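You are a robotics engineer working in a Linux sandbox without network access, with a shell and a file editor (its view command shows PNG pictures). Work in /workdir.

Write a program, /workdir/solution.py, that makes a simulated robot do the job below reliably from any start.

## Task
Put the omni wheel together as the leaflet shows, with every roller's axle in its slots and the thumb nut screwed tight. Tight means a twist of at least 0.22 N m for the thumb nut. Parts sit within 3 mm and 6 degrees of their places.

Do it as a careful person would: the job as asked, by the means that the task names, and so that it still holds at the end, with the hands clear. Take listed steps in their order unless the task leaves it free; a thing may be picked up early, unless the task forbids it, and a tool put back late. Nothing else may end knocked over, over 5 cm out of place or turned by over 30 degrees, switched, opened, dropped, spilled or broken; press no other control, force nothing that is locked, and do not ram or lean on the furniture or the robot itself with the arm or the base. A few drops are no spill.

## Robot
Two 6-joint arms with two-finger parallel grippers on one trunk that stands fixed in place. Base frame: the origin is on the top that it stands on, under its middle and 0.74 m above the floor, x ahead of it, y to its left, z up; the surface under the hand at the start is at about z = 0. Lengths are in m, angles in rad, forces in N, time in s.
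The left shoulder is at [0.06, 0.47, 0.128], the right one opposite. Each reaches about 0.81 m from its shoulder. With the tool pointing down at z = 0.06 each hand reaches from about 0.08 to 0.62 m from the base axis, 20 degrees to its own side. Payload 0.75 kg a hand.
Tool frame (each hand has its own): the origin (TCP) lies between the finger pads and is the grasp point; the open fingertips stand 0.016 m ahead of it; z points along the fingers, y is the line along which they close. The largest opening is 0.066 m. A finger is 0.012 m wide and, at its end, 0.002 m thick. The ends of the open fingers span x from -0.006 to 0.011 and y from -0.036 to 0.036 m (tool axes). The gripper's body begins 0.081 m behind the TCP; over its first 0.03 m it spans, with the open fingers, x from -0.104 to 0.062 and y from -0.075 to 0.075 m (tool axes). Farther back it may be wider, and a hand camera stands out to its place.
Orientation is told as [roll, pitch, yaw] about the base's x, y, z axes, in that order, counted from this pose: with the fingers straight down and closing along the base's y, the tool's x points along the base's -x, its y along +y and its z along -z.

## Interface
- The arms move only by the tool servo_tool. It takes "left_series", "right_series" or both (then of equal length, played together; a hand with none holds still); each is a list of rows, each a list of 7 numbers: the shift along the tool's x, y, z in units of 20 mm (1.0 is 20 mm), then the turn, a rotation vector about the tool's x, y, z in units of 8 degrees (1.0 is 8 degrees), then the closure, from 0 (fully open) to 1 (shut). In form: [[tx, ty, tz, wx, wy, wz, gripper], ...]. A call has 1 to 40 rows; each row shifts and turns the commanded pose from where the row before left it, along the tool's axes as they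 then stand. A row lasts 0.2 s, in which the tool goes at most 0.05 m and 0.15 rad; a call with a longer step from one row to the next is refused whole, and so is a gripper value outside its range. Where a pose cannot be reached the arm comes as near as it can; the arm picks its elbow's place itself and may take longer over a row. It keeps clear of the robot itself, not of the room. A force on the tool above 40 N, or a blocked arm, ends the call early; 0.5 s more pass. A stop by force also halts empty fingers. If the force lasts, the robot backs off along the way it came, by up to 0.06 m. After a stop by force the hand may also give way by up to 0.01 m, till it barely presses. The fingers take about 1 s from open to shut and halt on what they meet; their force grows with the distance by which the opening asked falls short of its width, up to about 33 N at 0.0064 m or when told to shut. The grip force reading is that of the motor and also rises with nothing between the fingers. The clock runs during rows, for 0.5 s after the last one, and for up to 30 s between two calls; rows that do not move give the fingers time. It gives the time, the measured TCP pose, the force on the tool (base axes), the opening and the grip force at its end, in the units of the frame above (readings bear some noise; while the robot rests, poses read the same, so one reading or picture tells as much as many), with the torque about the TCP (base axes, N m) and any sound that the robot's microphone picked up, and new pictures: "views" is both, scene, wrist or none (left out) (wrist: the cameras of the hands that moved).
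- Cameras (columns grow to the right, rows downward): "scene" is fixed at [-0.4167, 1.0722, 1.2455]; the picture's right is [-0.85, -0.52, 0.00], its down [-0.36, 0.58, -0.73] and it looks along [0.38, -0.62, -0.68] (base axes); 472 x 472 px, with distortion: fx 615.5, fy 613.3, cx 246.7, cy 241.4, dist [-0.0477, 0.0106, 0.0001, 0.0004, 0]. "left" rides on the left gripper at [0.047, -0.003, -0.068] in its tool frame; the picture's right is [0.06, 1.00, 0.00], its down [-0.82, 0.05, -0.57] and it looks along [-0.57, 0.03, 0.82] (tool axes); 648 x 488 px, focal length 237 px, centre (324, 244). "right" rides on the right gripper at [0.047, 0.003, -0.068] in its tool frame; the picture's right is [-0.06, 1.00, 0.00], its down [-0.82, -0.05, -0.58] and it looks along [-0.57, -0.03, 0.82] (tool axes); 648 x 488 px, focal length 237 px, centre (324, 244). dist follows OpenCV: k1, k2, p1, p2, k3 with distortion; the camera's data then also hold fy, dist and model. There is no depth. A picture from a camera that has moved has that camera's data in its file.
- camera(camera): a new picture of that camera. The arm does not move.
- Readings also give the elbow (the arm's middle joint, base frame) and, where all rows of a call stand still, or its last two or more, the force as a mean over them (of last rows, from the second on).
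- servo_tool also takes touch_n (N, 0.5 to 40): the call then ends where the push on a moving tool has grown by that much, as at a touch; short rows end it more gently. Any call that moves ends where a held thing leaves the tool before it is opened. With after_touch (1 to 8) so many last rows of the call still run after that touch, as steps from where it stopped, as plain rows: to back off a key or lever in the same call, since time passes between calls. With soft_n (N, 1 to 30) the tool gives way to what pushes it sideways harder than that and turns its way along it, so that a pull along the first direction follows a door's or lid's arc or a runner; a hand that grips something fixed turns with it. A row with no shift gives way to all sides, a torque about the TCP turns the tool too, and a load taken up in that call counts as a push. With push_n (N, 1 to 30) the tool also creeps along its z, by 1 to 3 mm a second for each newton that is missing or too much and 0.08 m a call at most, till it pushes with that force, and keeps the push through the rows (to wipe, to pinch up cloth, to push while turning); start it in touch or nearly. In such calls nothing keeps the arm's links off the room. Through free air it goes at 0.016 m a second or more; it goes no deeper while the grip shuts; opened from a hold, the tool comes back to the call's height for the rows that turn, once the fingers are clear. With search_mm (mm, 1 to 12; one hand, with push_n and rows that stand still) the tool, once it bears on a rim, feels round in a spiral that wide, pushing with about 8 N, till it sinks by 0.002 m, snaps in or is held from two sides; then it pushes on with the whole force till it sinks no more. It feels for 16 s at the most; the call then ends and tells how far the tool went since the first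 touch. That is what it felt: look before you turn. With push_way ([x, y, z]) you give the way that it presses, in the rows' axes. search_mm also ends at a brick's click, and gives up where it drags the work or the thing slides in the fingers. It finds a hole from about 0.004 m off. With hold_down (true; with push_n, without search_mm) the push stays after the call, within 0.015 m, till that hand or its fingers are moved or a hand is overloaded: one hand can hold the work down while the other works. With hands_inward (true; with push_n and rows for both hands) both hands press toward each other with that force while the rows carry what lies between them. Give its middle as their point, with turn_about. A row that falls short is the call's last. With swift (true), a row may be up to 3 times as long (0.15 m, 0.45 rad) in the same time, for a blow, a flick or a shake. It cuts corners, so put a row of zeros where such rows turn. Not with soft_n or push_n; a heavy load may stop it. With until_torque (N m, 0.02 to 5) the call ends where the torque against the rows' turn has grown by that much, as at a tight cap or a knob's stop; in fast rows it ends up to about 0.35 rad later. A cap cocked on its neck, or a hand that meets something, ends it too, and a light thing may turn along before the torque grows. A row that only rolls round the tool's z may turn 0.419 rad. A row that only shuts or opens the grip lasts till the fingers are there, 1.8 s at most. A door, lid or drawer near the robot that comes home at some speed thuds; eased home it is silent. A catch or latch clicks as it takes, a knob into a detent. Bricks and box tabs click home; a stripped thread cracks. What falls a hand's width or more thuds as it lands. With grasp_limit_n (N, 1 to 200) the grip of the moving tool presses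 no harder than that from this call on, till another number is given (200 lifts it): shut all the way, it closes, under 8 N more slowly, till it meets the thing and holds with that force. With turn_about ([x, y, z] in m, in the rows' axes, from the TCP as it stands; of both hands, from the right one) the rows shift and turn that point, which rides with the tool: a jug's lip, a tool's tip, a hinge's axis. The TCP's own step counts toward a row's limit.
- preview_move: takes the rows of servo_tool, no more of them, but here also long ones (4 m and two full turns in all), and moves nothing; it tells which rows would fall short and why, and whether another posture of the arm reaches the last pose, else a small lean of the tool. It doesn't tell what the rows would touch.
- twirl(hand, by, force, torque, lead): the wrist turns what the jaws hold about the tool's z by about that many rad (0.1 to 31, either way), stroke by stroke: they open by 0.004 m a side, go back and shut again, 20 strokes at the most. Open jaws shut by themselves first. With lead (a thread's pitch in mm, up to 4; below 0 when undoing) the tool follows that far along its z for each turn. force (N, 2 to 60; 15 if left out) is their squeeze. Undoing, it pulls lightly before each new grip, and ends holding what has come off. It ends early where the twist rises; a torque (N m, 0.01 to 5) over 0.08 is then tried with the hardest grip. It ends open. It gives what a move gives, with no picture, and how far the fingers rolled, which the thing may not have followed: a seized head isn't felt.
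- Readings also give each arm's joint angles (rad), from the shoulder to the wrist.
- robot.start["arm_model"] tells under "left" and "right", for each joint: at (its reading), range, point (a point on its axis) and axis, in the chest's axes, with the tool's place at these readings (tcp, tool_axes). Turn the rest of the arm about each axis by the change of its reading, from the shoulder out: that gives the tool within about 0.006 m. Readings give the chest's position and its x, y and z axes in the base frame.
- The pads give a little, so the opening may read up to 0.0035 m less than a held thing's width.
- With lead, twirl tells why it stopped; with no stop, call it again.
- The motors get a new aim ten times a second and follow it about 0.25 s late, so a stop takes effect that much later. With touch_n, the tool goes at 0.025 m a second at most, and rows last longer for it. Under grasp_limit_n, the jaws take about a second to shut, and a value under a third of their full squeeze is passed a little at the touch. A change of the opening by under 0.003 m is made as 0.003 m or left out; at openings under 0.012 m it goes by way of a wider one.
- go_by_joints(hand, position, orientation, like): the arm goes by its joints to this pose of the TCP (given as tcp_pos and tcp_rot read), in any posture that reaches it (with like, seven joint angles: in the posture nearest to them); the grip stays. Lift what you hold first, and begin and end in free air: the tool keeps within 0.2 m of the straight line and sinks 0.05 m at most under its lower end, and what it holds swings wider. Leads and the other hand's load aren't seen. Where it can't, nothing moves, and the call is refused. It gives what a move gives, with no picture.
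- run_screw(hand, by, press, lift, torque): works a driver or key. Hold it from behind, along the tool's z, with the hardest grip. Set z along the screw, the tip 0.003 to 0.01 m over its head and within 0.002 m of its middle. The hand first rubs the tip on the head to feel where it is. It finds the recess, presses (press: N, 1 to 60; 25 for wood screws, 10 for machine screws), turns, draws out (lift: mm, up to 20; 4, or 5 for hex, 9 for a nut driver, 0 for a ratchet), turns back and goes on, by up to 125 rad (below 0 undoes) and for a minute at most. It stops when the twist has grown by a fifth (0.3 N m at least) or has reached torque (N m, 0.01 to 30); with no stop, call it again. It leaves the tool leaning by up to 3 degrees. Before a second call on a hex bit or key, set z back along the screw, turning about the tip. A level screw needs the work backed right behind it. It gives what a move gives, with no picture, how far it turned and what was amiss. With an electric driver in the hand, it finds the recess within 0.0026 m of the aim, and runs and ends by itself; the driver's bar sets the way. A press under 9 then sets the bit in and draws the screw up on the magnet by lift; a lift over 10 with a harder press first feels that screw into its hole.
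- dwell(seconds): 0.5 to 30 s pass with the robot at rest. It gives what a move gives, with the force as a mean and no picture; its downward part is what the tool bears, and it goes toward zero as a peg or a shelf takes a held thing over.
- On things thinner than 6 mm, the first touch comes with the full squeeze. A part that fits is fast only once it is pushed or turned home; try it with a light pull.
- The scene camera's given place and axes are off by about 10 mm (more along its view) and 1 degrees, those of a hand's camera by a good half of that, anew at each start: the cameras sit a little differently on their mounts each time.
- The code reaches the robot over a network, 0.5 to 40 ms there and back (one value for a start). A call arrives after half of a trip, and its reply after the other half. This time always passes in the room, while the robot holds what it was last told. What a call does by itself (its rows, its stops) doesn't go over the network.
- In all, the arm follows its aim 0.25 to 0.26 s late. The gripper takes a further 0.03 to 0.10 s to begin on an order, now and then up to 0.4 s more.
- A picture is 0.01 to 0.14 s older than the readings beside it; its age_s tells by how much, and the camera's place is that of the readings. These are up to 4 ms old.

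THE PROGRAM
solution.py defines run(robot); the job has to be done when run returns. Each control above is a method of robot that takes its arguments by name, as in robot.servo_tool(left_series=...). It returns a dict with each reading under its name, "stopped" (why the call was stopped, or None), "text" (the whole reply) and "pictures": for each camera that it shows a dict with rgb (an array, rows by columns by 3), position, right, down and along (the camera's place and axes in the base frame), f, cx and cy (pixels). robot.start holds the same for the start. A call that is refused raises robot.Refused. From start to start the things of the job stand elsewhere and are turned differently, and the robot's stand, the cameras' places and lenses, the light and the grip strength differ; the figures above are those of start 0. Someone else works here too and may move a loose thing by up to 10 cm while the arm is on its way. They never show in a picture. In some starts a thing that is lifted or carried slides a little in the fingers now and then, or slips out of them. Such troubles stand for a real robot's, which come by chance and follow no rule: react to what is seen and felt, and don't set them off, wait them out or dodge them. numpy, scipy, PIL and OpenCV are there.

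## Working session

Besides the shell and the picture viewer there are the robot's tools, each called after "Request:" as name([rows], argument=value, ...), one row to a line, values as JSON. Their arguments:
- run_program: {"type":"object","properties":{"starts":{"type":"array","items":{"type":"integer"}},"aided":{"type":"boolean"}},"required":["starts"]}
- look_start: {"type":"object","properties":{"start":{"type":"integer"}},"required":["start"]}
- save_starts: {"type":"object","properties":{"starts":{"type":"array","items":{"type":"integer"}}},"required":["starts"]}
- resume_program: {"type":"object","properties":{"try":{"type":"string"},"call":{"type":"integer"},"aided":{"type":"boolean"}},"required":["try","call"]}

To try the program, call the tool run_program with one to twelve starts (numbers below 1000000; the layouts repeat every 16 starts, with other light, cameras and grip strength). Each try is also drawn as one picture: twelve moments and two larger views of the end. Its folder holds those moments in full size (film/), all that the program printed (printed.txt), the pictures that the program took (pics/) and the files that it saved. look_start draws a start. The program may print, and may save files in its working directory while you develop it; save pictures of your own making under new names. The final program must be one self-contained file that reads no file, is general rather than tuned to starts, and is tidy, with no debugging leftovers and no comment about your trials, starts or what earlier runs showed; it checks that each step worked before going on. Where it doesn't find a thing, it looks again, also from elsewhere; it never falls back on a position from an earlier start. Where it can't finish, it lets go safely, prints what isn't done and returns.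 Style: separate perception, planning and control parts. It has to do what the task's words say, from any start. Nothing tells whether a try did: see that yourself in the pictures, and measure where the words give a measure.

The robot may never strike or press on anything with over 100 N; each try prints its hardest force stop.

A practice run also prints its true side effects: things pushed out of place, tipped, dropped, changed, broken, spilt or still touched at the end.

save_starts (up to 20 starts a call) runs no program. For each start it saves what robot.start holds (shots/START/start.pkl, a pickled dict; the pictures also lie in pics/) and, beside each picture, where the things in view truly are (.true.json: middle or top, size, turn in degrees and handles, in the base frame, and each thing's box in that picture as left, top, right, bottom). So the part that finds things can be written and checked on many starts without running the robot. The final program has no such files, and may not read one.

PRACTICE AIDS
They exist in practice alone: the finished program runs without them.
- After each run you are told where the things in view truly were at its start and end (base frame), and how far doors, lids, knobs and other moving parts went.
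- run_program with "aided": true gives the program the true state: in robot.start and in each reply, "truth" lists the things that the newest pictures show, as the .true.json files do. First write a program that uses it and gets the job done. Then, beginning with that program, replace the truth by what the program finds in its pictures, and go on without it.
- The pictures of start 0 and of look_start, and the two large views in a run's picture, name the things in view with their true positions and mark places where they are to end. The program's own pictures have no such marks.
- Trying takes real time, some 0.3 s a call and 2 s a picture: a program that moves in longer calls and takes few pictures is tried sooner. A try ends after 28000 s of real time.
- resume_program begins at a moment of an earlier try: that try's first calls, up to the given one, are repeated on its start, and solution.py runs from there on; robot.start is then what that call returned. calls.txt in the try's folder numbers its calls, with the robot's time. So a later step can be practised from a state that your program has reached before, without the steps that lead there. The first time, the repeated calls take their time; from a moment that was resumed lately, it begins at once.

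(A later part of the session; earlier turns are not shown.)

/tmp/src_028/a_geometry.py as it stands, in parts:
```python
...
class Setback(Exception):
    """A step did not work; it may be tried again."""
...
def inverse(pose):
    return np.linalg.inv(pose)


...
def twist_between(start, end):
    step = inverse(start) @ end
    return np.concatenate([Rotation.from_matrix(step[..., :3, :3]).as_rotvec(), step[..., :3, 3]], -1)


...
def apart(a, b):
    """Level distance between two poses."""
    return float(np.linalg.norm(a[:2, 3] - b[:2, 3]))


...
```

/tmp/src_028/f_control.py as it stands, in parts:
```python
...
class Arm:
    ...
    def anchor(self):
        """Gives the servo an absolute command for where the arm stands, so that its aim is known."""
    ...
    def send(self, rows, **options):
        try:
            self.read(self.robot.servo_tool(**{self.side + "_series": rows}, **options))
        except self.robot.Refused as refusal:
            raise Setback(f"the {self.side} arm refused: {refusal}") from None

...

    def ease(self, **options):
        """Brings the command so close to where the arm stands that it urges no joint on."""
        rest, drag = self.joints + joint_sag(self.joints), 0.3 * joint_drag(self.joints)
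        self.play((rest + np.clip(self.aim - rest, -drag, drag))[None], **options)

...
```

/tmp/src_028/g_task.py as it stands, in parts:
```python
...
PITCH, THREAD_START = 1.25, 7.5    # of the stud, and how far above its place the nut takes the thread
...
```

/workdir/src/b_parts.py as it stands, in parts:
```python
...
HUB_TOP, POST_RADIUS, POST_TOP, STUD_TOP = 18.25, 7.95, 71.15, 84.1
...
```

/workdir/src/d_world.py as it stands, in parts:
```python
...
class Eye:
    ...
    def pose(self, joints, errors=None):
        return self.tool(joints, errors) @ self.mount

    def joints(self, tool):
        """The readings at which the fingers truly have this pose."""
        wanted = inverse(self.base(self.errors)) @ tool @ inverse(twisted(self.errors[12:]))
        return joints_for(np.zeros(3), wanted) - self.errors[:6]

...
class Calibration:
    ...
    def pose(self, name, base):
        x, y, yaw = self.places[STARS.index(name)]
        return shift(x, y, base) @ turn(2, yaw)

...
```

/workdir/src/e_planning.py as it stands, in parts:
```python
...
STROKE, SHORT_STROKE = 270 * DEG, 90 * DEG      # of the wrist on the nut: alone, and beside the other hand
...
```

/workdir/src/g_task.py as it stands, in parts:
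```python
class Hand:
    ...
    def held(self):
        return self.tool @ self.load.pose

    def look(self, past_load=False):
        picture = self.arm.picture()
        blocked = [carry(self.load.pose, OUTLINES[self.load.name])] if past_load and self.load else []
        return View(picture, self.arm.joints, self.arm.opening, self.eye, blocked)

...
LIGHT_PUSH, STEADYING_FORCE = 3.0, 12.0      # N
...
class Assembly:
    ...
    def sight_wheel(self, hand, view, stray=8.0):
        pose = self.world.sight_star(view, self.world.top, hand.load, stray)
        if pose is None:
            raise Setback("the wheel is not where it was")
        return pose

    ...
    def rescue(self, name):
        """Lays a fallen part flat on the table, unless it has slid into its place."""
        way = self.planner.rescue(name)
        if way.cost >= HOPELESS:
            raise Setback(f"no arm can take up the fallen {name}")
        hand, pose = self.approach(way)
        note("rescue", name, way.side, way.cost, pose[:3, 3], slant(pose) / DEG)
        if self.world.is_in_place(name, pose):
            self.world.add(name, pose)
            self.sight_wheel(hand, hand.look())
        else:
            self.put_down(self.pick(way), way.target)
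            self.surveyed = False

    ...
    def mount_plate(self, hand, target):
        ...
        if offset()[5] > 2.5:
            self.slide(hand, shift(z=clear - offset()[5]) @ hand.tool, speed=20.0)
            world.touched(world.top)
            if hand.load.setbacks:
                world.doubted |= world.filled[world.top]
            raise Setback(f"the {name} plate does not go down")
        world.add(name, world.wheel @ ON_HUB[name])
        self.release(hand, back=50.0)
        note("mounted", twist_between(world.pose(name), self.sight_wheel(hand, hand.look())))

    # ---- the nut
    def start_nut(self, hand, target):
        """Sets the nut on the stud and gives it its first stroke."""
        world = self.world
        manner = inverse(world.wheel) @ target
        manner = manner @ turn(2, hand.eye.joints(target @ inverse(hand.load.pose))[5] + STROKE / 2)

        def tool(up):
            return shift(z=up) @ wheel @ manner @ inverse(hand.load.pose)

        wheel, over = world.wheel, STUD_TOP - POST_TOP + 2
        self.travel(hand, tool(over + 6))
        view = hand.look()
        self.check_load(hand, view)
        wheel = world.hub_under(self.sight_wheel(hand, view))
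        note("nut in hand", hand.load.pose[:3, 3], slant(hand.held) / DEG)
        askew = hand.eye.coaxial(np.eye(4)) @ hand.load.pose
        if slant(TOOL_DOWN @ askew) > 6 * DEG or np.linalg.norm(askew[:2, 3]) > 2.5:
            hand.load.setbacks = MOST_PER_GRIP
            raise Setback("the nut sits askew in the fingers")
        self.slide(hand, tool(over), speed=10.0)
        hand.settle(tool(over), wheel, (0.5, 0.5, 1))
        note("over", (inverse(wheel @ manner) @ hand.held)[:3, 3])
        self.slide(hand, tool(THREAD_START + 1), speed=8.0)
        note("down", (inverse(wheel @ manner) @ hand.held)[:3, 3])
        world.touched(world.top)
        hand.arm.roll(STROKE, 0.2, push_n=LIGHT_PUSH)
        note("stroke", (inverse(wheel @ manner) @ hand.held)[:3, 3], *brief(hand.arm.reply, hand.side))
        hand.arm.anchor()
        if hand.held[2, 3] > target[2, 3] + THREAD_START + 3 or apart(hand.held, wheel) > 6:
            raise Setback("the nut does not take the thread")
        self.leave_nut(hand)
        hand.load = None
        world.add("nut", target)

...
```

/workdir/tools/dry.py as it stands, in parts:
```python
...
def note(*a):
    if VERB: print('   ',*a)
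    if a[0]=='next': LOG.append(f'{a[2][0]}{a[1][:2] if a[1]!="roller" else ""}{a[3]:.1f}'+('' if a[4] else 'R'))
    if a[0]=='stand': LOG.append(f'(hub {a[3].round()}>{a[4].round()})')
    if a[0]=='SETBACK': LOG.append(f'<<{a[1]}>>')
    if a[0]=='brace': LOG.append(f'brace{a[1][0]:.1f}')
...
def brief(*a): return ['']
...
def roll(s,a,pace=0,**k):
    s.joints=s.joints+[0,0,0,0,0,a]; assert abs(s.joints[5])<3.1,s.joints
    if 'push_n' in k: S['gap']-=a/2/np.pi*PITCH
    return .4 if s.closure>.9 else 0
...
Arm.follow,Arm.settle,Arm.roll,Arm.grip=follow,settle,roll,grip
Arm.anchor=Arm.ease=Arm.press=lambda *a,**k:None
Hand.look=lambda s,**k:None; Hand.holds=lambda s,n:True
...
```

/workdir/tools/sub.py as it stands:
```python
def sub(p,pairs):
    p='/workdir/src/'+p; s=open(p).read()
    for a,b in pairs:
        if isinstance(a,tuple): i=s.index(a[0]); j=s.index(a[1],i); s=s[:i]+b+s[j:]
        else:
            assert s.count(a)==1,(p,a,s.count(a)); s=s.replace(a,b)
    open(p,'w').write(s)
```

```bash
cd /workdir; cat src/d_world.py
```

```text
# ======================================================================================
# Perception: what all the pictures add up to
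# ======================================================================================

STARS = ("hub", "blue", "black")
MAST = ((0, 0, 50, 75), (-5, 0, 32, 900))                    # the robot's own, as pillars
ARM_FOOT = 100, 220                                          # radius and height of the pillar round a shoulder
FLAT = np.array([0.06, 0.06, 0.1, 10.0, 10.0, 10.0])        # spread of a star's fit around a rough guess
LOOSE = np.array([0.2, 0.2, 0.2, 12.0, 12.0, 12.0])         # the same for a part that has fallen


class Eye:
    """A hand's camera, and the errors between the joint angles read and the hand's true pose."""

    SPREAD = np.r_[np.array([1.2, 1.2, 1.2, 2.5, 2.5, 2.5]) * DEG,      # joint offsets
                   np.array([0.27, 0.27, 0.01]) * DEG, 3.5, 2.5, 1.6,   # seat of the arm on the trunk
                   np.array([0.1, 0.1, 0.2]) * DEG, 0.4, 0.5, 1.2]      # seat of the fingers on the wrist

    def __init__(self, arm, picture):
        self.shoulder = arm.shoulder
        axes = Rotation.from_matrix(np.c_[picture["right"], picture["down"], picture["along"]]).as_matrix()
        self.mount = inverse(tool_pose(arm.shoulder, arm.joints)) @ pose_of(axes, 1000 * picture["position"])
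        self.errors = np.r_[np.zeros(12), np.sign(arm.shoulder[1]) * 0.17 * DEG, 0, 0, 0.87, 0, 0]
        self.table_tint = np.zeros(2, np.float32)

    def base(self, errors):
        return shift(*self.shoulder) @ twisted(errors[6:12])

    def tool(self, joints, errors=None):
        """The fingers' true pose at these readings."""
        errors = self.errors if errors is None else errors
        return self.base(errors) @ tool_pose(np.zeros(3), joints + errors[:6]) @ twisted(errors[12:])

    def pose(self, joints, errors=None):
        return self.tool(joints, errors) @ self.mount

    def joints(self, tool):
        """The readings at which the fingers truly have this pose."""
        wanted = inverse(self.base(self.errors)) @ tool @ inverse(twisted(self.errors[12:]))
        return joints_for(np.zeros(3), wanted) - self.errors[:6]

    def coaxial(self, tool):
        """The finger pose near the given one in which the wrist rolls about the given one's z axis."""
        return tool @ twisted(self.errors[12:] * [1, 1, 0, 1, 0, 0])


class Calibration:
    """A Kalman filter over both arms' errors and the places of the stars, which stand level."""

    FLOOR = np.array([0.06 * DEG] * 3 + [0.2] * 3) ** 2
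    UNKNOWN = np.array([60.0, 60.0, 0.5]) ** 2

    def __init__(self, eyes):
        self.eyes, self.size = eyes, len(Eye.SPREAD)
        self.places = np.zeros((len(STARS), 3))
        self.covariance = np.diag(np.r_[np.tile(Eye.SPREAD ** 2, len(eyes)), np.tile(self.UNKNOWN, len(STARS))])

    def place_rows(self, name):
        return len(self.eyes) * self.size + 3 * STARS.index(name) + np.arange(3)

    def loosen(self, name, variance):
        rows = self.place_rows(name)
        self.covariance[rows, rows] += variance

    def relax(self):
        """Lets the arms' errors drift a little."""
        rows = np.arange(len(self.eyes) * self.size)
        self.covariance[rows, rows] += np.tile(Eye.SPREAD / 15, len(self.eyes)) ** 2

    def restart(self, name, pose):
        self.places[STARS.index(name)] = *pose[:2, 3], heading(pose[:, 0])
        self.loosen(name, self.UNKNOWN)

    def pose(self, name, base):
        x, y, yaw = self.places[STARS.index(name)]
        return shift(x, y, base) @ turn(2, yaw)

    def update(self, view, name, base, found):
        """Takes in a star's fit. Returns False, changing nothing, if it disagrees with what is known."""
        used = np.r_[self.eyes.index(view.eye) * self.size + np.arange(self.size), self.place_rows(name)]
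        before = np.r_[np.concatenate([eye.errors for eye in self.eyes]), self.places.ravel()]

        def miss(values):
            star = shift(*values[-3:-1], base) @ turn(2, values[-1])
            return twist_between(found.pose, inverse(view.eye.pose(view.joints, values[:-3])) @ star)

        noise = np.linalg.inv(found.certainty + np.diag(1 / (10 * FLAT) ** 2)) + np.diag(self.FLOOR)
        state = before
        for _ in range(2):
            here = miss(state[used])
            rows = np.zeros((6, len(before)))
            rows[:, used] = np.array([miss(state[used] + 1e-5 * step) - here for step in np.eye(len(used))]).T / 1e-5
            surprise = rows @ (state - before) - here
            inverse_spread = np.linalg.inv(rows @ self.covariance @ rows.T + noise)
            gain = self.covariance @ rows.T @ inverse_spread
            state = before + gain @ surprise
        if surprise @ inverse_spread @ surprise > 30:
            return False
        self.covariance = self.covariance - gain @ rows @ self.covariance
        self.covariance = (self.covariance + self.covariance.T) / 2
        for k, eye in enumerate(self.eyes):
            eye.errors = state[k * self.size:(k + 1) * self.size]
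        self.places = state[len(self.eyes) * self.size:].reshape(-1, 3)
        return True


@dataclass
class Load:
    """A part in a hand, with its pose in the tool's axes."""
    name: str
    pose: np.ndarray
    setbacks: int = 0


class World:
    """What is known of the table: the leaflet, the loose parts and the wheel as it grows."""

    def __init__(self, eyes):
        self.calibration = Calibration(eyes)
        self.leaflet = None
        self.nut = None
        self.fallen = {}                    # poses of stars, or the nut, that do not lie flat on the table
        self.rollers = []                   # sites of the loose ones
        self.holder_seats = []
        self.placed = set()                 # stars whose place is known
        self.stack = ["hub"]                # what is on the wheel, from the bottom
        self.filled = {"hub": set(), "blue": set()}
        self.doubted = set()                # filled pockets of the top star that want a close look
        self.tight = False
        self.shunned = []                   # sides and tool poses with which something went wrong

    # ---- the wheel

    @property
    def top(self):
        return [name for name in self.stack if name in STARS][-1]

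    def base(self, name):
        return ON_HUB[name][2, 3] if name in self.stack else 0.0

    def pose(self, name):
        return self.fallen.get(name, self.nut if name == "nut" else self.calibration.pose(name, self.base(name)))

    def knows(self, name):
        """Whether such a part is known to lie somewhere."""
        return {"nut": self.nut is not None, "roller": bool(self.rollers)}.get(name, name in self.placed)

    def hub_under(self, top_pose):
        return top_pose @ inverse(ON_HUB[self.top])

    @property
    def wheel(self):
        """The hub's pose, if it is known."""
        return self.hub_under(self.pose(self.top)) if self.top in self.placed else None

    def wheel_parts(self, hub, but=None):
        """Shapes and poses of what is on a hub."""
        parts = [(SHAPES[name], hub @ ON_HUB[name]) for name in self.stack if name != but]
        return parts + [(SHAPES["roller"], hub @ ON_HUB[name] @ seat(name, pocket) @ LYING)
                        for name, pockets in self.filled.items() for pocket in pockets if (name, pocket) != but]

    def due(self):
        """The part that goes on next, or None."""
        if len(self.filled.get(self.top, range(5))) < 5:
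            return "roller"
        return next((name for name in ON_HUB if name not in self.stack), None)

    def empty_pockets(self):
        return 10 - sum(map(len, self.filled.values()))

    def left_to_do(self):
        rollers = self.empty_pockets() + len(self.doubted)
        steps = [f"seat {rollers} roller(s)"] * (rollers > 0)
        steps += [f"mount the {name} plate" for name in STARS if name not in self.stack]
        return steps + ["put on the nut"] * ("nut" not in self.stack) + ["tighten the nut"] * (not self.tight)

    def touched(self, name):
        self.calibration.loosen(name, np.array([3.0, 3.0, 4 * DEG]) ** 2)

    def add(self, name, pose):
        """Notes that a plate or the nut is on the wheel."""
        self.fallen.pop(name, None)
        self.doubted.clear()
        if name in STARS:
            self.placed.discard(self.top)
            self.calibration.restart(name, pose)
            self.placed.add(name)
        self.stack.append(name)

    def is_in_place(self, name, pose):
        """Whether a part that fell has slid onto the wheel just as if it had been put there."""
        height = pose[2, 3] - ON_HUB[name][2, 3]
        centred = self.wheel is None or apart(pose, self.wheel) < 5
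        return name == self.due() and centred and slant(pose) < 4 * DEG and -3 < height < 3 + THREAD_START * (name == "nut")

    def take(self, name, pose):
        """Notes that a part has left the table."""
        if name == "roller":
            del self.rollers[np.argmin([apart(site, pose) for site in self.rollers])]
        elif name == "nut":
            self.nut = None
        else:
            self.placed.discard(self.top if name == "hub" else name)

    def lay(self, name, pose):
        """Notes that a part has been put on the table."""
        self.fallen.pop(name, None)
        if name == "roller":
            self.rollers.append(site_of(pose))
        elif name == "nut":
            self.nut = pose
        else:
            name, pose = (self.top, pose @ ON_HUB[self.top]) if name == "hub" else (name, pose)
            self.calibration.restart(name, pose)
            self.placed.add(name)

    def pillars(self, wheel, holders=True):
        """Upright cylinders (x, y, radius, height) round everything but the leaflet, with the wheel as given."""
        rows = [*MAST] + [(*eye.shoulder[:2], *ARM_FOOT) for eye in self.calibration.eyes]
        rows += [(*site[:2, 3], 25, site[2, 3] + BARREL) for site in self.rollers]
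        rows += [(*place, 38, 24) for place in self.holder_seats if holders]
        rows += [(*self.pose(name)[:2, 3], RIM + 2, HEIGHT[name]) for name in self.placed - {self.top}]
        rows += [(*pose[:2, 3], RIM + 20, STUD_TOP) for pose in self.fallen.values()]
        if self.nut is not None:
            rows.append((*self.nut[:2, 3], NUT_RADIUS, self.nut[2, 3] + NUT_TOP))
        if wheel is not None:
            rows += [(*wheel[:2, 3], RIM + 2, 30 if self.top == "hub" else 60), (*wheel[:2, 3], POST_RADIUS, STUD_TOP)]
        return np.array(rows, float)

    # ---- parts that are about where they should be

    def sight_star(self, view, name, load=None, stray=8.0):
        """A star's pose as this picture shows it, or None."""
        shape, guess = SHAPES[name], inverse(view.pose) @ self.pose(name)
        in_hand = [(SHAPES[load.name], inverse(view.eye.mount) @ load.pose)] if load else []

        def cover(pose):
            return in_hand + (self.wheel_parts(self.hub_under(pose), but=name) if name in self.stack else [])

        swing = 35 if name == self.top and "nut" in self.stack else 10
        turned = guess @ turn(2, np.arange(-swing, swing + 1, 5) * DEG)
        start = view.search(shape, turned, view.shifts_around(guess, stray, stray), cover(guess))
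        found = view.firm_fit(shape, start, FLAT, cover(start))
        note("star", name, found)
        if found.support < 0.66 or found.count < 70:
            return None
        if not self.calibration.update(view, name, self.base(name), found):
            self.calibration.loosen(name, np.array([10.0, 10.0, 10 * DEG]) ** 2)
            note("moved", name)
            if not self.calibration.update(view, name, self.base(name), found):
                note("rejected", name)
                return None
        return view.pose @ found.pose

    def sight_roller(self, view, site, cover=(), stray=12.0, swings=(0, -8, 8, -16, 16)):
        """The site of a roller near the given one as this picture shows it, or None."""
        camera = inverse(view.pose)
        cover = [(shape, camera @ pose) for shape, pose in cover]
        turned = camera @ site @ turn(2, np.array(swings) * DEG) @ LYING
        start = view.search(SHAPES["roller"], turned, view.shifts_around(turned[0], stray, stray), cover)
        found = view.fit(SHAPES["roller"], start, [0.12, 0.12, 0.01, 8, 8, 8], cover)
        note("roller", "", found)
        if found.support < 0.6 or found.count < 25 or orange_share(view, found.pose, cover) < 0.6:
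            return None
        return site_of(view.pose @ found.pose)

    def sight_nut(self, view, pose, stray=12.0):
        turned = inverse(view.pose) @ pose @ turn(2, np.array([0, 10, 20]) * DEG)
        start = view.search(SHAPES["nut"], turned, view.shifts_around(turned[0], stray, stray))
        found = view.fit(SHAPES["nut"], start, [0.03, 0.03, 0.2, 10, 10, 10])
        note("nut", "", found)
        return view.pose @ found.pose if found.support > 0.68 and found.count > 35 else None

    def sight_started_nut(self, view, hub):
        """The pose of the nut on the stud, in the axes of its final place, or None."""
        place = inverse(view.pose) @ hub @ ON_HUB["nut"]
        turned = place @ turn(2, np.arange(0, 30, 6) * DEG)
        start = view.search(SHAPES["nut"], turned, np.outer(np.arange(-1, 14, 0.5), place[:3, 2]))
        found = view.fit(SHAPES["nut"], start, [0.01, 0.01, 0.2, 0.3, 0.3, 3])
        note("started nut", "", found)
        return inverse(place) @ found.pose if found.support > 0.6 and found.count > 30 else None

    @staticmethod
    def sight_fallen(view, name, guesses):
        """The pose of a fallen part that is about like one of the guesses, and how many edge points agree."""
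        shape, turned = SHAPES[name], inverse(view.pose) @ guesses
        found = view.firm_fit(shape, view.search(shape, turned, view.shifts_around(turned[0], 12, 12)), LOOSE)
        note("fallen", name, found)
        if found.support < 0.66 or found.count < (35 if name == "nut" else 90):
            return None, 0
        return view.pose @ found.pose, found.count

    def sight_load(self, view, load):
        """The pose in the tool's axes of a part in the hand, which may have slid between the pads, or None."""
        shape, camera, pivot = SHAPES[load.name], inverse(view.eye.mount), shift(2, 0, 9)
        spread = [0.1, 0.1, 0.01 if load.name == "roller" else 0.1, 5, 5, 5]
        slides = np.array(list(product(np.arange(-6, 6.1, 1), [0], np.arange(-3, 9.1, 1)))) @ camera[:3, :3].T
        spins = turn(2, np.array([0] if load.name == "roller" else [0, -3, 3, -7, 7]) * DEG)
        best = view.fit(shape, camera @ load.pose, spread)
        merit = best.support
        for swing in np.array([0, -5, 5, -11, 11, -18, 18]) * DEG:
            if merit > 0.78:
                break
            swung = camera @ pivot @ turn(1, swing) @ inverse(pivot) @ load.pose
            found = view.fit(shape, view.search(shape, swung @ spins, slides), spread)
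            if found.support - 0.3 * abs(swing) > merit:
                best, merit = found, found.support - 0.3 * abs(swing)
        note("load", load.name, best)
        return view.eye.mount @ best.pose if best.support > (0.42 if shape.orange else 0.55) and best.count > 19 else None

    # ---- parts that may be anywhere

    def masked_out(self, view, wheel=False):
        """1 where the picture shows the leaflet or, if asked, the wheel."""
        mask = view.outline_mask(carry(self.leaflet, [
            (x, y, z) for x, z in ((-6, 0), (LEAFLET_DEPTH / 2, LEAFLET_HEIGHT), (LEAFLET_DEPTH, 0))
            for y in (-LEAFLET_HALF - 6, LEAFLET_HALF + 6)]))
        if wheel and self.top in self.placed:
            height = self.base(self.top) + HEIGHT[self.top]
            mask = np.maximum(mask, view.outline_mask(carry(self.wheel, prism(polygon(RIM + 4, 15), 0, height))))
        return mask

    def locate_star(self, views, name):
        shape, base, best, best_support = SHAPES[name], self.base(name), None, 0.74
        angles = np.arange(8) * STEP / 8 if name == "blue" else np.array([0, -6, 6]) * DEG
        for view in views:
            for _, guess in propose([view], [self.masked_out(view)], name, base)[:3]:
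                turned = inverse(view.pose) @ guess @ turn(2, angles)
                start = view.search(shape, turned, view.shifts_around(turned[0], 12, 20))
                cover = self.wheel_parts(self.hub_under(start), but=name) if name in self.stack[1:] else []
                found = view.firm_fit(shape, start, FLAT, cover)
                if found.support > best_support and found.count > 150:
                    best, best_support = view.pose @ found.pose, found.support
        self.placed.discard(name)
        if best is not None:
            self.calibration.restart(name, best)
            if sum(self.sight_star(view, name, stray=35.0) is not None for view in views):
                self.placed.add(name)

    def count_rollers(self, views, in_hand):
        """Casts doubt on those pockets of the wheel's top that do not look as they should."""
        def share(view, pocket):
            camera = inverse(view.pose)
            cover = [(SHAPES["hub"], camera @ self.wheel)]
            return orange_share(view, camera @ self.pose(self.top) @ seat(self.top, pocket) @ LYING, cover)

        steep = sorted(views, key=lambda view: apart(view.pose, self.wheel))[:4]
        orange = {k for k in range(5) if max(share(view, k) for view in steep) > 0.7}
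        numberings = [{(pocket + k) % 5 for pocket in self.filled[self.top]} for k in range(5)]
        filled = max(numberings, key=lambda pockets: len(pockets & orange))
        if len(self.rollers) + in_hand.count("roller") >= self.empty_pockets():
            orange &= filled
        self.doubted = orange | filled if self.doubted else orange ^ filled
        self.filled[self.top] = orange | filled

    def locate_fallen(self, views, name):
        """Looks for a star or the nut that lies tilted or on something; two pictures must agree on it."""
        ignored, most = [self.masked_out(view) for view in views], 0
        guesses = [item for base in range(0, 81, 16) for item in propose(views, ignored, name, base, on_table=False)]
        guesses = [guess for _, guess in sorted(guesses, key=lambda item: -item[0]) if not self.is_other(name, guess)]
        tilts = (60, 15, (0, 15)) if name == "nut" else (30, 10, range(0, 72, 9) if name == "blue" else (0, -7, 7))
        for _ in range(3):
            if not guesses or most:
                break
            guess = guesses[0]
            guesses = [other for other in guesses if apart(other, guess) > 30]
            middle = carry(guess, [[0, 0, 10]])
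            near = sorted((view for view in views if sample(view.clear, view.pixels_of(middle)) > 0.5),
                          key=lambda view: np.linalg.norm(view.pose[:3, 3] - middle))[:6]
            for view in near:
                pose, _ = self.sight_fallen(view, name, tumbled(guess, *tilts))
                if pose is not None and not self.is_other(name, pose):
                    counts = [self.sight_fallen(other, name, pose[None])[1] for other in near]
                    if np.count_nonzero(counts) > 1 and sum(counts) > most:
                        self.fallen[name], most = pose, sum(counts)

    def is_other(self, name, pose):
        """Whether what looks like a grey star at this pose is the other grey star."""
        twin = {"hub": "black", "black": "hub"}.get(name)
        return twin in self.placed and apart(pose, self.pose(twin)) < 15

    def locate_nut(self, views):
        self.nut, nearest = None, np.inf
        for view in views:
            for _, guess in propose([view], [self.masked_out(view, wheel=True)], "nut", 0.0)[:3]:
                pose = self.sight_nut(view, guess)
                if pose is None or any(apart(pose, self.pose(name)) < RIM for name in self.placed):
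                    continue
                distance = np.linalg.norm(pose[:3, 3] - view.pose[:3, 3])
                if abs(pose[2, 3]) < 0.05 * distance and distance < nearest:
                    middle = view.point_at(view.pixels_of(carry(pose, [[0, 0, 9]]))[0], 9)
                    self.nut, nearest = shift(*middle[:2]) @ turn(2, heading(pose[:, 0])), distance

    def locate_rollers(self, views):
        spots = [(view, view.point_at(pixel, HOLDER_SEAT))
                 for view in views for pixel in orange_spots(view, self.masked_out(view, wheel=True))]
        self.rollers = []
        for view, point in sorted(spots, key=lambda spot: np.linalg.norm(spot[1] - spot[0].pose[:3, 3])):
            if all(apart(shift(*point), site) > 24 for site in self.rollers):
                site = self.sight_roller(view, shift(*point), stray=4.0, swings=np.arange(0, 180, 15))
                if site is not None:
                    middle = view.point_at(view.pixels_of(site[None, :3, 3])[0], HOLDER_SEAT)
                    self.rollers.append(shift(*middle) @ turn(2, heading(site[:, 0])))
        self.holder_seats += [site[:2, 3] for site in self.rollers
                              if all(np.linalg.norm(site[:2, 3] - place) > 20 for place in self.holder_seats)]

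    def survey(self, views, in_hand=()):
        """Finds all that is loose or on top of the wheel. Returns the names of what it misses."""
        if self.leaflet is None:
            self.leaflet = find_leaflet(views)
        self.calibration.relax()
        self.fallen = {}
        for name in STARS:
            if (name == self.top or name not in self.stack) and name not in in_hand:
                self.locate_star(views, name)
        self.leaflet = find_leaflet(views)
        self.locate_rollers(views)
        if self.top in self.placed and self.top in self.filled:
            self.count_rollers(views, in_hand)
        if "nut" not in in_hand:
            self.locate_nut(views)
        if self.nut is not None and "nut" in self.stack:
            self.stack.remove("nut")
        wanted = [self.top] + [name for name in ON_HUB if name not in self.stack]
        wanted += ["roller"] * self.empty_pockets()
        for name in (*self.placed, *in_hand, *["nut"] * (self.nut is not None), *["roller"] * len(self.rollers)):
            if name in wanted:
                wanted.remove(name)
        return wanted
```

```bash
cd /workdir; cat src/e_planning.py; grep -h TRIAL runs/030*/notes.txt | cut -c1-420
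```

```text
# ======================================================================================
# Planning
# ======================================================================================

PAD_MIDDLE = 2.0                   # where the finger pads lie along the tool's x
HOPELESS = 20.0                    # stands for the cost of what no arm can do
RELAY = 1.2                        # the cost of handing a part over by way of the table
STRETCHED = 0.72                   # with its elbow straighter than this an arm is clumsy
MIDDLE = shift(265.0, 0.0)         # both arms work well around here
OPENINGS = {"roller": 40.0, "hub": 40.0, "blue": 52.0, "black": 64.0, "nut": 56.0}
HEADROOM = {"roller": 40.0, "hub": 45.0, "blue": 80.0, "black": 55.0, "nut": 32.0}
STROKE, SHORT_STROKE = 270 * DEG, 90 * DEG      # of the wrist on the nut: alone, and beside the other hand
BODY_BOXES = np.array([[(-25, -75, -106), (25, 75, -79)],            # opposite corners of: the rail
                       [(20, -12, -96), (62, 12, -72)],              # the camera
                       [(-106, -26, -145), (-24, 26, -94)],          # the box across from it
                       [(-42, -42, -235), (42, 42, -106)]], float)   # the wrist
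BODY = np.array([point for box in BODY_BOXES
                 for point in product(*(np.linspace(low, high, 2 + int((high - low) / 45)) for low, high in box.T))])
FINGER = np.array([(x, y, z) for z, y, span in (
    (16, 1.4, (-2.5, 7.6)), (2, 7.7, (-7.5, 10.4)), (-12, 14, (-12.5, 13)),
    (-25, 19.8, (-17.2, 15.7)), (-40, 29, (-23, 24)), (-58, 36, (-32, 26))) for x in np.linspace(*span, 3)])
OUTLINES = {"roller": prism(polygon(BARREL, 6), -AXLE_HALF, AXLE_HALF), "nut": prism(polygon(NUT_RADIUS, 6), 0, 14),
            **{name: np.vstack([prism(polygon(radius, 12), 0, 20) for radius in (RIM, 44, 22)]) for name in STARS}}


def grips(name):
    """Tool poses, in a part's own axes, in which it can be held, and how much each is disliked."""
    if name == "roller":
        tilts = np.array([0, -14, 14, -28, 28]) * DEG
        return inverse(LYING) @ turn(1, tilts) @ TOOL_DOWN @ shift(-PAD_MIDDLE, 0, -8), 1.2 * tilts ** 2
    spins = [15 * DEG] if name == "nut" else np.arange(4) * STEP / 4
    spins, tilts = np.array(list(product(spins, np.array([0, -10, 10, -20, 20]) * DEG))).T
    grasp = turn(2, spins) @ turn(1, tilts) @ TOOL_DOWN @ shift(-PAD_MIDDLE * (name != "nut"), 0, -FINGER_TIP)
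    grasp[:, 2, 3] += {"hub": 44.0, "blue": BLUE_TOP, "black": BLACK_TOP, "nut": 2.5}[name] + 2 + 5 * np.abs(tilts)
    return grasp, 6 * tilts ** 2


def like_poses(name, pose, fitted):
    """Poses of a part that look the same as this one (a site, for a roller), and how much each is disliked."""
    if name != "roller":
        count = 12 if name == "nut" else 5
        return pose @ turn(2, np.arange(count) * 2 * np.pi / count), np.zeros(count)
    leans = np.array([12, 20, 28] if fitted else [0, -9, 9, -18, 18]) * DEG
    leaning = pose @ turn(0, leans)
    return np.concatenate([leaning, leaning @ turn(2, np.pi)]) @ LYING, np.tile(0.8 * leans ** 2, 2)


def brace_approach(tools):
    return shift(z=8) @ tools @ shift(z=-35)


def gap_to(points, pillars):
    """Least distance of each set of points (... x n x 3) from the pillars."""
    level = np.hypot(points[..., :1] - pillars[:, 0], points[..., 1:2] - pillars[:, 1]) - pillars[:, 2]
    return np.maximum(level, points[..., 2:] - pillars[:, 3]).min((-1, -2), initial=500.0)


def gap_between(tools, others):
    """Least distance between the bodies of hands in these poses."""
    def one_way(pose):
        points = carry(pose, BODY)[..., None, :]
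        outside = np.maximum(np.maximum(BODY_BOXES[:, 0] - points, points - BODY_BOXES[:, 1]), 0)
        return np.linalg.norm(outside, axis=-1).min((-1, -2))

    return np.minimum(one_way(inverse(others) @ tools), one_way(inverse(tools) @ others))


@dataclass
class Transfer:
    """One arm's way to carry a part: its pose where it lies, where it goes, and the tool's pose on it."""
    name: str
    side: str
    source: np.ndarray
    target: np.ndarray
    grip: np.ndarray
    cost: float


class Planner:
    """Plans in the world as it is now, or as it would be with the wheel elsewhere."""

    def __init__(self, world, eyes, wheel=None):
        self.world, self.eyes = world, eyes
        self.wheel = world.wheel if wheel is None else wheel
        self.pillars = world.pillars(self.wheel)

    # ---- room

    def gap_to_leaflet(self, points):
        faces = SHAPES["leaflet"].faces
        return (carry(inverse(self.world.leaflet), points) @ faces[:, :3].T + faces[:, 3]).max(-1).min(-1)

    def body_room(self, tools):
        points = carry(tools, BODY)
        return np.minimum.reduce([gap_to(points, self.pillars + [0, 0, 8, 0]),
                                  self.gap_to_leaflet(points), points[..., 2].min(-1)])

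    def finger_room(self, tools, opening, pillars, load=None):
        held = [carry(load.pose, OUTLINES[load.name])] if load else []
        points = carry(tools, np.vstack([*on_both_fingers(FINGER, opening), *held]))
        return np.minimum(gap_to(points, pillars), self.gap_to_leaflet(points))

    def free_spots(self, name):
        """Places on the table, well apart, where a part has room; the best first."""
        pillars = self.world.pillars(None) if name == "hub" else self.pillars
        spots = np.array(list(product(np.arange(110, 420, 10.0), np.arange(-300, 301, 10.0), [0.0])))
        room = np.minimum(gap_to(spots[:, None], pillars), self.gap_to_leaflet(spots[:, None]) - 50)
        room -= RIM if name in STARS else 25
        chosen = []
        for k in np.argsort(np.linalg.norm(spots - MIDDLE[:3, 3], axis=1) - 3 * np.minimum(room, 25)):
            if room[k] > 10 and len(chosen) < 30 and all(np.linalg.norm(spots[k] - other) > 28 for other in chosen):
                chosen.append(spots[k])
        return [shift(*spot[:2], BARREL * (name == "roller")) for spot in chosen]

    # ---- grasps

    def posture_cost(self, side, joints):
        """How awkward an arm is at these joint angles: near a limit, stretched out, or grazing the mast."""
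        slack, joints = joint_slack(joints), np.nan_to_num(joints)
        elbow, wrist, _ = (pose[..., :3, 3] for pose in link_poses(self.eyes[side].shoulder, joints))
        room = gap_to(np.linspace(elbow, wrist, 6, axis=-2), np.array(MAST)) - 35
        return 1.5 * np.exp(-slack / 0.25) + 3 * np.exp((STRETCHED - joints[..., 2]) / 0.13) + 3 * np.exp(-room / 12)

    def distrust(self, side, tools, place):
        """A cost for tool poses like those with which something went wrong at this place."""
        cost = np.zeros(tools.shape[:-2])
        for other, tool in self.world.shunned:
            if other == side and apart(tool, place) < 25:
                cost += 0.4 + 1.5 * ((tools[..., :3, :3] * tool[:3, :3]).sum((-1, -2)) > 1 + 2 * np.cos(10 * DEG))
        return cost

    def strain(self, side, tools, name, place):
        """How awkward these tool poses are for working on a part at a place; infinite if they won't do."""
        pillars = self.world.pillars(self.wheel, holders=name != "roller")
        pillars = pillars[np.hypot(*(pillars[:, :2] - place[:2, 3]).T) > pillars[:, 2] - 2]
        joints = self.eyes[side].joints(np.array([tools, shift(z=HEADROOM[name]) @ tools]))
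        able = ((joint_slack(joints) > 0.03) & (joints[..., 2] > STRETCHED)).all(0)
        cost = np.full(able.shape, np.inf)
        floor = HOLDER_BOARD * (name == "roller" and place[2, 3] > HOLDER_SEAT - 3)
        if able.any():
            body = self.body_room(np.array([tools[able], tools[able] @ shift(z=-40)])).min(0)
            fingers = self.finger_room(tools[able], OPENINGS[name], pillars)
            tips = carry(tools[able], np.vstack(on_both_fingers(FINGER[:3], OPENINGS[name])))[..., 2].min(-1) - floor
            awkward = self.posture_cost(side, joints[:, able]).max(0) + 3 * np.exp(-body / 12)
            awkward += np.exp(-fingers / 3) / 2 + np.exp(-tips / 1.5) / 2
            cost[able] = np.where((body > 5) & (fingers > 0) & (tips > 0.5), awkward, np.inf)
        return cost + self.distrust(side, tools, place)

    def awkwardness(self, side, tools, load=None):
        """The cost of holding the hand in these poses; with a load, that has to keep off everything too."""
        room = self.body_room(tools)
        if load:
            room = np.minimum(room, self.finger_room(tools, OPENINGS[load.name], self.pillars, load))
        return self.posture_cost(side, self.eyes[side].joints(tools)) + 3 * np.exp(-room / 12)

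    def beside(self, side, tool, load):
        """A pose near the given one above the wheel from which the camera sees the wheel past a plate in the hand."""
        swing, aside = np.array(list(product(np.arange(-90, 91, 15) * DEG, (-160, 160)))).T
        tools = self.wheel @ turn(2, swing) @ inverse(self.wheel) @ tool @ np.array([shift(y=y) for y in aside])
        return tools[(self.awkwardness(side, tools, load) + swing ** 2).argmin()]

    def options(self, side, name, pose, fitted=False, grip=None):
        """Like poses of a part, and for each grip (rows) and pose: the cost of working there, the wrist's roll."""
        poses, dislike = like_poses(name, pose, fitted)
        tools = poses[None] @ (GRIPS[name][0] if grip is None else grip[None])[:, None]
        cost = self.strain(side, tools, name, pose) + dislike
        if fitted and name == "nut":
            cost[1:] = np.inf
        return poses, cost, np.nan_to_num(self.eyes[side].joints(tools)[..., 5])

    def ends(self, name, pose, fitted=False):
        return {side: self.options(side, name, pose, fitted) for side in SIDES}

    @staticmethod
    def join(name, source, target):
        """The least awkward transfer between two ends."""
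        ways, (choices, dislike) = [], GRIPS[name]
        for side in SIDES:
            (sources, picking, roll_from), (targets, placing, roll_to) = source[side], target[side]
            cost = (picking[:, :, None] + placing[:, None] + dislike[:, None, None]
                    + 0.03 * np.abs(roll_from[:, :, None] - roll_to[:, None]))
            grip, first, second = np.unravel_index(cost.argmin(), cost.shape)
            ways.append(Transfer(name, side, sources[first], targets[second], choices[grip], min(cost.min(), HOPELESS)))
        return min(ways, key=lambda way: way.cost)

    def fitting(self, name):
        """The transfer of a plate or the nut onto the wheel."""
        return self.join(name, self.ends(name, self.world.pose(name)), self.ends(name, self.wheel @ ON_HUB[name], True))

    def roller_shares(self):
        """Shares out the loose rollers among the empty pockets: (star, pocket, transfer) for each."""
        pockets = [(name, k) for name, filled in self.world.filled.items() for k in range(5) if k not in filled]
        if not pockets or not self.world.rollers:
            return []
        sources = [self.ends("roller", site) for site in self.world.rollers]
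        targets = [self.ends("roller", self.wheel @ ON_HUB[name] @ seat(name, k), True) for name, k in pockets]
        ways = [[self.join("roller", source, target) for target in targets] for source in sources]
        costs = np.array([[way.cost for way in row] for row in ways]) * [1 + 0.2 * (name == self.world.top) for name, _ in pockets]
        later = [2 * HOPELESS * (name != self.world.top) for name, _ in pockets]
        return [(*pockets[p], ways[r][p]) for r, p in zip(*linear_sum_assignment(costs + later))]

    def relay(self, name, source, target, most):
        """The transfer to a free spot from which a part can go on to its target, if both cost less than the most."""
        first, last, best = self.ends(name, source), self.ends(name, target, True), None
        for spot in (self.ends(name, pose) for pose in self.free_spots(name)):
            way = self.join(name, first, spot)
            if (cost := way.cost + self.join(name, spot, last).cost) < most:
                best, most = way, cost
        return best

    def rescue(self, name):
        """The transfer of a fallen part to a free spot."""
        source = self.ends(name, self.world.pose(name))
        ways = (self.join(name, source, self.ends(name, spot)) for spot in self.free_spots(name))
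        return min(ways, key=lambda way: way.cost)

    def outlook(self):
        """How awkward the rest of the job is."""
        total = sum(way.cost * (1 + 0.5 * (name == self.world.top)) for name, _, way in self.roller_shares())
        for name in ("blue", "black", "nut"):
            if name not in self.world.stack:
                placing = min(cost.min() for _, cost, _ in self.ends(name, self.wheel @ ON_HUB[name], True).values())
                direct = self.fitting(name).cost if self.world.knows(name) else HOPELESS
                total += min(direct, RELAY + 0.6 + placing) * (3 if name == "nut" else 1)
        return total

    def better_stand(self, gain):
        """The transfer of the wheel to where the rest of the job is easier by the given gain, or None."""
        if self.world.top != "hub":
            return None
        stands = [shift(*spot[:2, 3]) @ turn(2, heading(self.wheel[:, 0]) + k * STEP / 4)
                  for spot in self.free_spots("hub")[:8] + [self.wheel] for k in range(4)]
        here, least, best = self.ends("hub", self.wheel), self.outlook() - gain, None
        for stand in stands:
            there = Planner(self.world, self.eyes, stand)
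            way = self.join("hub", here, there.ends("hub", stand))
            turned = way.target @ inverse(way.source) @ self.wheel
            if way.cost < HOPELESS and (cost := Planner(self.world, self.eyes, turned).outlook()) < least:
                least, best = cost, way
        return best

    def destination(self, side, joints, load, pose, fitted=False):
        """Of the poses like the given one, that to which this arm best takes what it holds, and its cost."""
        poses, cost, roll = self.options(side, load.name, pose, fitted, inverse(load.pose))
        cost = cost[0] + 0.03 * np.abs(roll[0] - joints[5])
        return poses[cost.argmin()], min(cost.min(), HOPELESS)

    def turner(self):
        """The side that best turns the nut on the stud."""
        ends = self.ends("nut", self.wheel @ ON_HUB["nut"], True)
        return min(SIDES, key=lambda side: ends[side][1].min())

    def brace(self, side, turner):
        """A pose in which one hand presses on the black plate, and the wrist roll at which the other,
        the turner, can start short strokes on the nut beside it; None if there is none."""
        heads = self.wheel @ ON_HUB["black"] @ turn(2, (np.arange(5) + 0.5) * STEP) @ shift(54, 0, BLACK_TOP)
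        swing, lean, roll = np.array(list(product(range(-45, 46, 15), (50, 55, 60), (-90, -30, 0, 30, 90)))).T * DEG
        manners = turn(2, swing) @ turn(1, lean) @ TOOL_DOWN @ shift(2, 0, -FINGER_TIP) @ turn(2, roll)
        tools = (heads[:, None] @ manners).reshape(-1, 4, 4)
        both = np.array([tools, brace_approach(tools)])
        slack, room = joint_slack(self.eyes[side].joints(both)).min(0), self.body_room(both).min(0)
        cost = self.awkwardness(side, both).max(0) + np.tile(0.3 * swing ** 2 + 4 * (lean - lean.min()), 5)
        able = [k for k in np.argsort(cost)[:80] if slack[k] > 0.03 and room[k] > 5]
        joints = np.tile(self.eyes[turner].joints(self.wheel @ ON_HUB["nut"] @ GRIPS["nut"][0][0]), (21, 1))
        joints[:, 5] = np.arange(-150, 151, 15) * DEG
        turners, width = self.eyes[turner].tool(joints), int(round(SHORT_STROKE / (15 * DEG))) + 3
        choices = []
        for k in able:
            gaps = np.minimum(gap_between(tools[k], turners), self.body_room(turners))
            for first in range(len(joints) - width + 1):
                if (gap := gaps[first:first + width].min()) > 8:
                    choices.append((cost[k] + 4 * np.exp(-gap / 15), k, joints[first + 1, 5], gap))
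        if not choices:
            return None
        note("brace", np.round(min(choices), 2), slack[min(choices)[1]], room[min(choices)[1]], np.round([x[min(choices)[1] % len(swing)] / DEG for x in (swing, lean, roll)]))
        _, k, start, _ = min(choices)
        return tools[k], start

    # ---- ways

    def line(self, side, tools):
        """Joint angles along straight lines through these tool poses, or None if they leave the arm's reach."""
        way = [tools[0]]
        for start, end in zip(tools, tools[1:]):
            swing = Rotation.from_matrix(start[:3, :3].T @ end[:3, :3]).as_rotvec()
            step = end[:3, 3] - start[:3, 3]
            for share in np.linspace(0, 1, 2 + int(np.linalg.norm(step) / 15 + np.linalg.norm(swing) / 0.15))[1:]:
                way.append(shift(*share * step) @ start @ twisted(np.r_[share * swing, 0, 0, 0]))
        joints = self.eyes[side].joints(np.array(way))
        return joints if joint_slack(joints).min() > -0.06 else None

    def rise(self, side, joints, level):
        """Joint angles up to a level, straight up or, near the end of the reach, drawing back."""
        tool = self.eyes[side].tool(joints)
        height = max(level - tool[2, 3], 0)
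        back = unit(self.eyes[side].shoulder - tool[:3, 3]) * [1, 1, 0]
        ways = (self.line(side, [tool, shift(*height * (UP + share * back)) @ tool]) for share in (0, 0.5, 1))
        return min((way for way in ways if way is not None), key=lambda way: max(STRETCHED + 0.15 - way[-1, 2], 0),
                   default=None)

    def crossings(self, side, first, last):
        """Ways between two postures up in the air: direct, bent along x, and pushed away from the mast."""
        eye = self.eyes[side]
        for bend, radius in product((0, -70, 70, -150), (0, 190)):
            tools = eye.tool(np.array([first, (first + last) / 2, last]))
            tools[1, :3, 3] += bend, 0, 0.2 * abs(bend)
            outward = tools[:, :2, 3]
            push = np.maximum(radius - np.linalg.norm(outward, axis=1, keepdims=True), 0)
            tools[:, :2, 3] += unit(outward) * push
            stops = np.vstack([first, eye.joints(tools), last])
            if joint_slack(stops).min() > -0.06 and (push.any() or not radius):
                yield np.vstack([np.linspace(start, end, 1 + int(np.abs(end - start).max() / 0.04), endpoint=False)
                                 for start, end in zip(stops, stops[1:])])

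    def route(self, side, joints, goal, opening, load=None):
        """Joint angles along a way to a tool pose that keeps off everything, or None."""
        eye, best, least = self.eyes[side], None, np.inf
        if joint_slack(eye.joints(goal)) < -0.03:
            return None
        for level in (0, 100, 120, 140, 165, 190, 250):
            up, down = self.rise(side, joints, level), self.rise(side, eye.joints(goal), level)
            if up is None or down is None:
                continue
            for crossing in self.crossings(side, up[-1], down[-1]):
                path = np.vstack([up[:-1], crossing, down[::-1]])
                tools = eye.tool(path)
                room = np.minimum(self.body_room(tools), self.finger_room(tools, opening, self.pillars, load))
                gone = np.r_[0, np.cumsum(np.linalg.norm(np.diff(tools[:, :2, 3], axis=0), axis=1))]
                wanted = np.minimum(25, np.minimum(room[0] + gone / 2, room[-1] + (gone[-1] - gone) / 2))
                cost = np.linalg.norm(np.diff(tools[:, :3, 3], axis=0), axis=1).sum() + 60 * np.max(wanted - room)
                cost += 500 * max(STRETCHED + 0.1 - path[:, 2].min(), 0)
                if cost < least and np.all(room > np.minimum(wanted - 6, 6)):
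                    best, least = path, cost
        return best


GRIPS = {name: grips(name) for name in OPENINGS}
21 924s TRIAL settle (0, 0) over [ 0.  -0.4 14.4] [ 0.2 -0.3  8.2] 4 s
31 948s TRIAL search (0, 0) over [-0.1  0.2 15.2] [ 1.1  2.6 13. ] [-0.5 -2.   7.8] the right tool went since the first touch: [-0.0013, -0.0049, -0.0051] stopped in row 5 (right hand): it sank and bears again, or is held from two sides; the commanded pose is now the measured one 11 s
42 963s TRIAL settle (1.2, 0) over [ 1.3 -0.2 15.8] [ 1.1 -0.6 10.9] 1 s
52 979s TRIAL search (1.2, 0) over [ 1.4  0.3 14.9] [ 0.5 -0.4  8.3] 3 s
64 996s TRIAL settle (0, -1.2) over [ 0.2 -1.1 14.8] [-0.2 -1.   8.3] 4 s
73 1012s TRIAL search (0, -1.2) over [ 0.1 -0.6 15.8] [ 0.1 -0.6  8.2] 3 s
103 1045s TRIAL settle (-1.4, 1.4) over [-1.2  1.2 14.7] [-1.7  1.3 13. ] [-1.2  1.8 13.3] [-0.9  2.3 13. ] [-1.3  2.3 12.3] [-3.  -0.4 12.3] [-2.4  0.9 12.2] 23 s
114 1074s TRIAL search (-1.4, 1.4) over [-1.3  1.7 14.2] [-1.1  1.8 13.1] [ 0.2 -1.6  6.9] the right tool went since the first touch: [0.0006, -0.0041, -0.0062] stopped in row 5 (right hand): it sank and bears again, or is held from two sides; the commanded pose is now the measured one 16 s
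137 1101s TRIAL settle (0, 2.2) over [ 0.4  1.9 14.1] [-0.1  2.4 12.6] [ 0.5  2.8 12.4] [ 2.3  3.5 11. ] 11 s
146 1116s TRIAL search (0, 2.2) over [ 0.3  2.1 14.8] [ 1.7  3.3 11.6] 3 s
```

```bash
cd /workdir/tools; cat > /tmp/e1.py <<'EOF'
from sub import sub
sub('f_control.py',[('''    def ease(self, **options):''','''    def feel_for_hole(self, force, width):
        """Presses along the tool's z and spirals round, this wide at most, until what the fingers hold sinks."""
        self.send([[0] * 6 + [self.closure]] * 5, push_n=force, search_mm=width)
        self.anchor()

    def ease(self, **options):''')])
sub('g_task.py',[
('''        wheel, over = world.wheel, STUD_TOP - POST_TOP + 2
''','''        def on_stud():
            return hand.held[2, 3] < target[2, 3] + THREAD_START + 3 and apart(hand.held, wheel) < 6

        wheel, over = world.wheel, STUD_TOP - POST_TOP + 2
'''),
(('''        hand.arm.roll(STROKE, 0.2, push_n=LIGHT_PUSH)
''','''            raise Setback("the nut does not take the thread")'''),
'''        if not on_stud():
            hand.arm.feel_for_hole(LIGHT_PUSH, 3)
            note("felt", (inverse(wheel @ manner) @ hand.held)[:3, 3])
        if on_stud():
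            hand.arm.roll(STROKE, 0.2, push_n=LIGHT_PUSH)
            note("stroke", (inverse(wheel @ manner) @ hand.held)[:3, 3], *brief(hand.arm.reply, hand.side))
            hand.arm.anchor()
        if not on_stud():
'''),
('''        note("mounted", twist_between(world.pose(name), self.sight_wheel(hand, hand.look())))
''','''        self.sight_wheel(hand, hand.look())
'''),
])
sub('e_planning.py',[
('''k, joints[first + 1, 5], gap))''','''k, joints[first + 1, 5]))'''),
(('''        note("brace", np.round''','''        return tools[k], start'''),'''        note("brace", np.round(min(choices), 2))
        _, k, start = min(choices)
'''),
])
EOF
python3 /tmp/e1.py 2>&1 || (cp /tmp/e1.py e1_tmp.py && python3 e1_tmp.py; rm e1_tmp.py)
sed -i 's/Arm.anchor=Arm.ease=Arm.press=/Arm.anchor=Arm.ease=Arm.press=Arm.feel_for_hole=/' dry.py
grep -n "on_stud" -A3 ../src/g_task.py | head -50; python3 dry.py "3" 1
```

```text
Traceback (most recent call last):
  File "/tmp/e1.py", line 1, in <module>
    from sub import sub
ModuleNotFoundError: No module named 'sub'
378:        def on_stud():
379-            return hand.held[2, 3] < target[2, 3] + THREAD_START + 3 and apart(hand.held, wheel) < 6
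380-
381-        wheel, over = world.wheel, STUD_TOP - POST_TOP + 2
--
397:        if not on_stud():
398-            hand.arm.feel_for_hole(LIGHT_PUSH, 3)
399-            note("felt", (inverse(wheel @ manner) @ hand.held)[:3, 3])
400:        if on_stud():
401-            hand.arm.roll(STROKE, 0.2, push_n=LIGHT_PUSH)
402-            note("stroke", (inverse(wheel @ manner) @ hand.held)[:3, 3], *brief(hand.arm.reply, hand.side))
403-            hand.arm.anchor()
404:        if not on_stud():
405-            raise Setback("the nut does not take the thread")
406-        self.leave_nut(hand)
407-        hand.load = None
3 1 OK  elbow 0.89 fine 0.96 room 23  l0.9 l0.9 l1.2 r1.0 r0.9 lbl0.4 l0.4 l0.5 r0.6 r0.5 r0.6 rbl1.3 rnu1.3 brace2.1 39s
```

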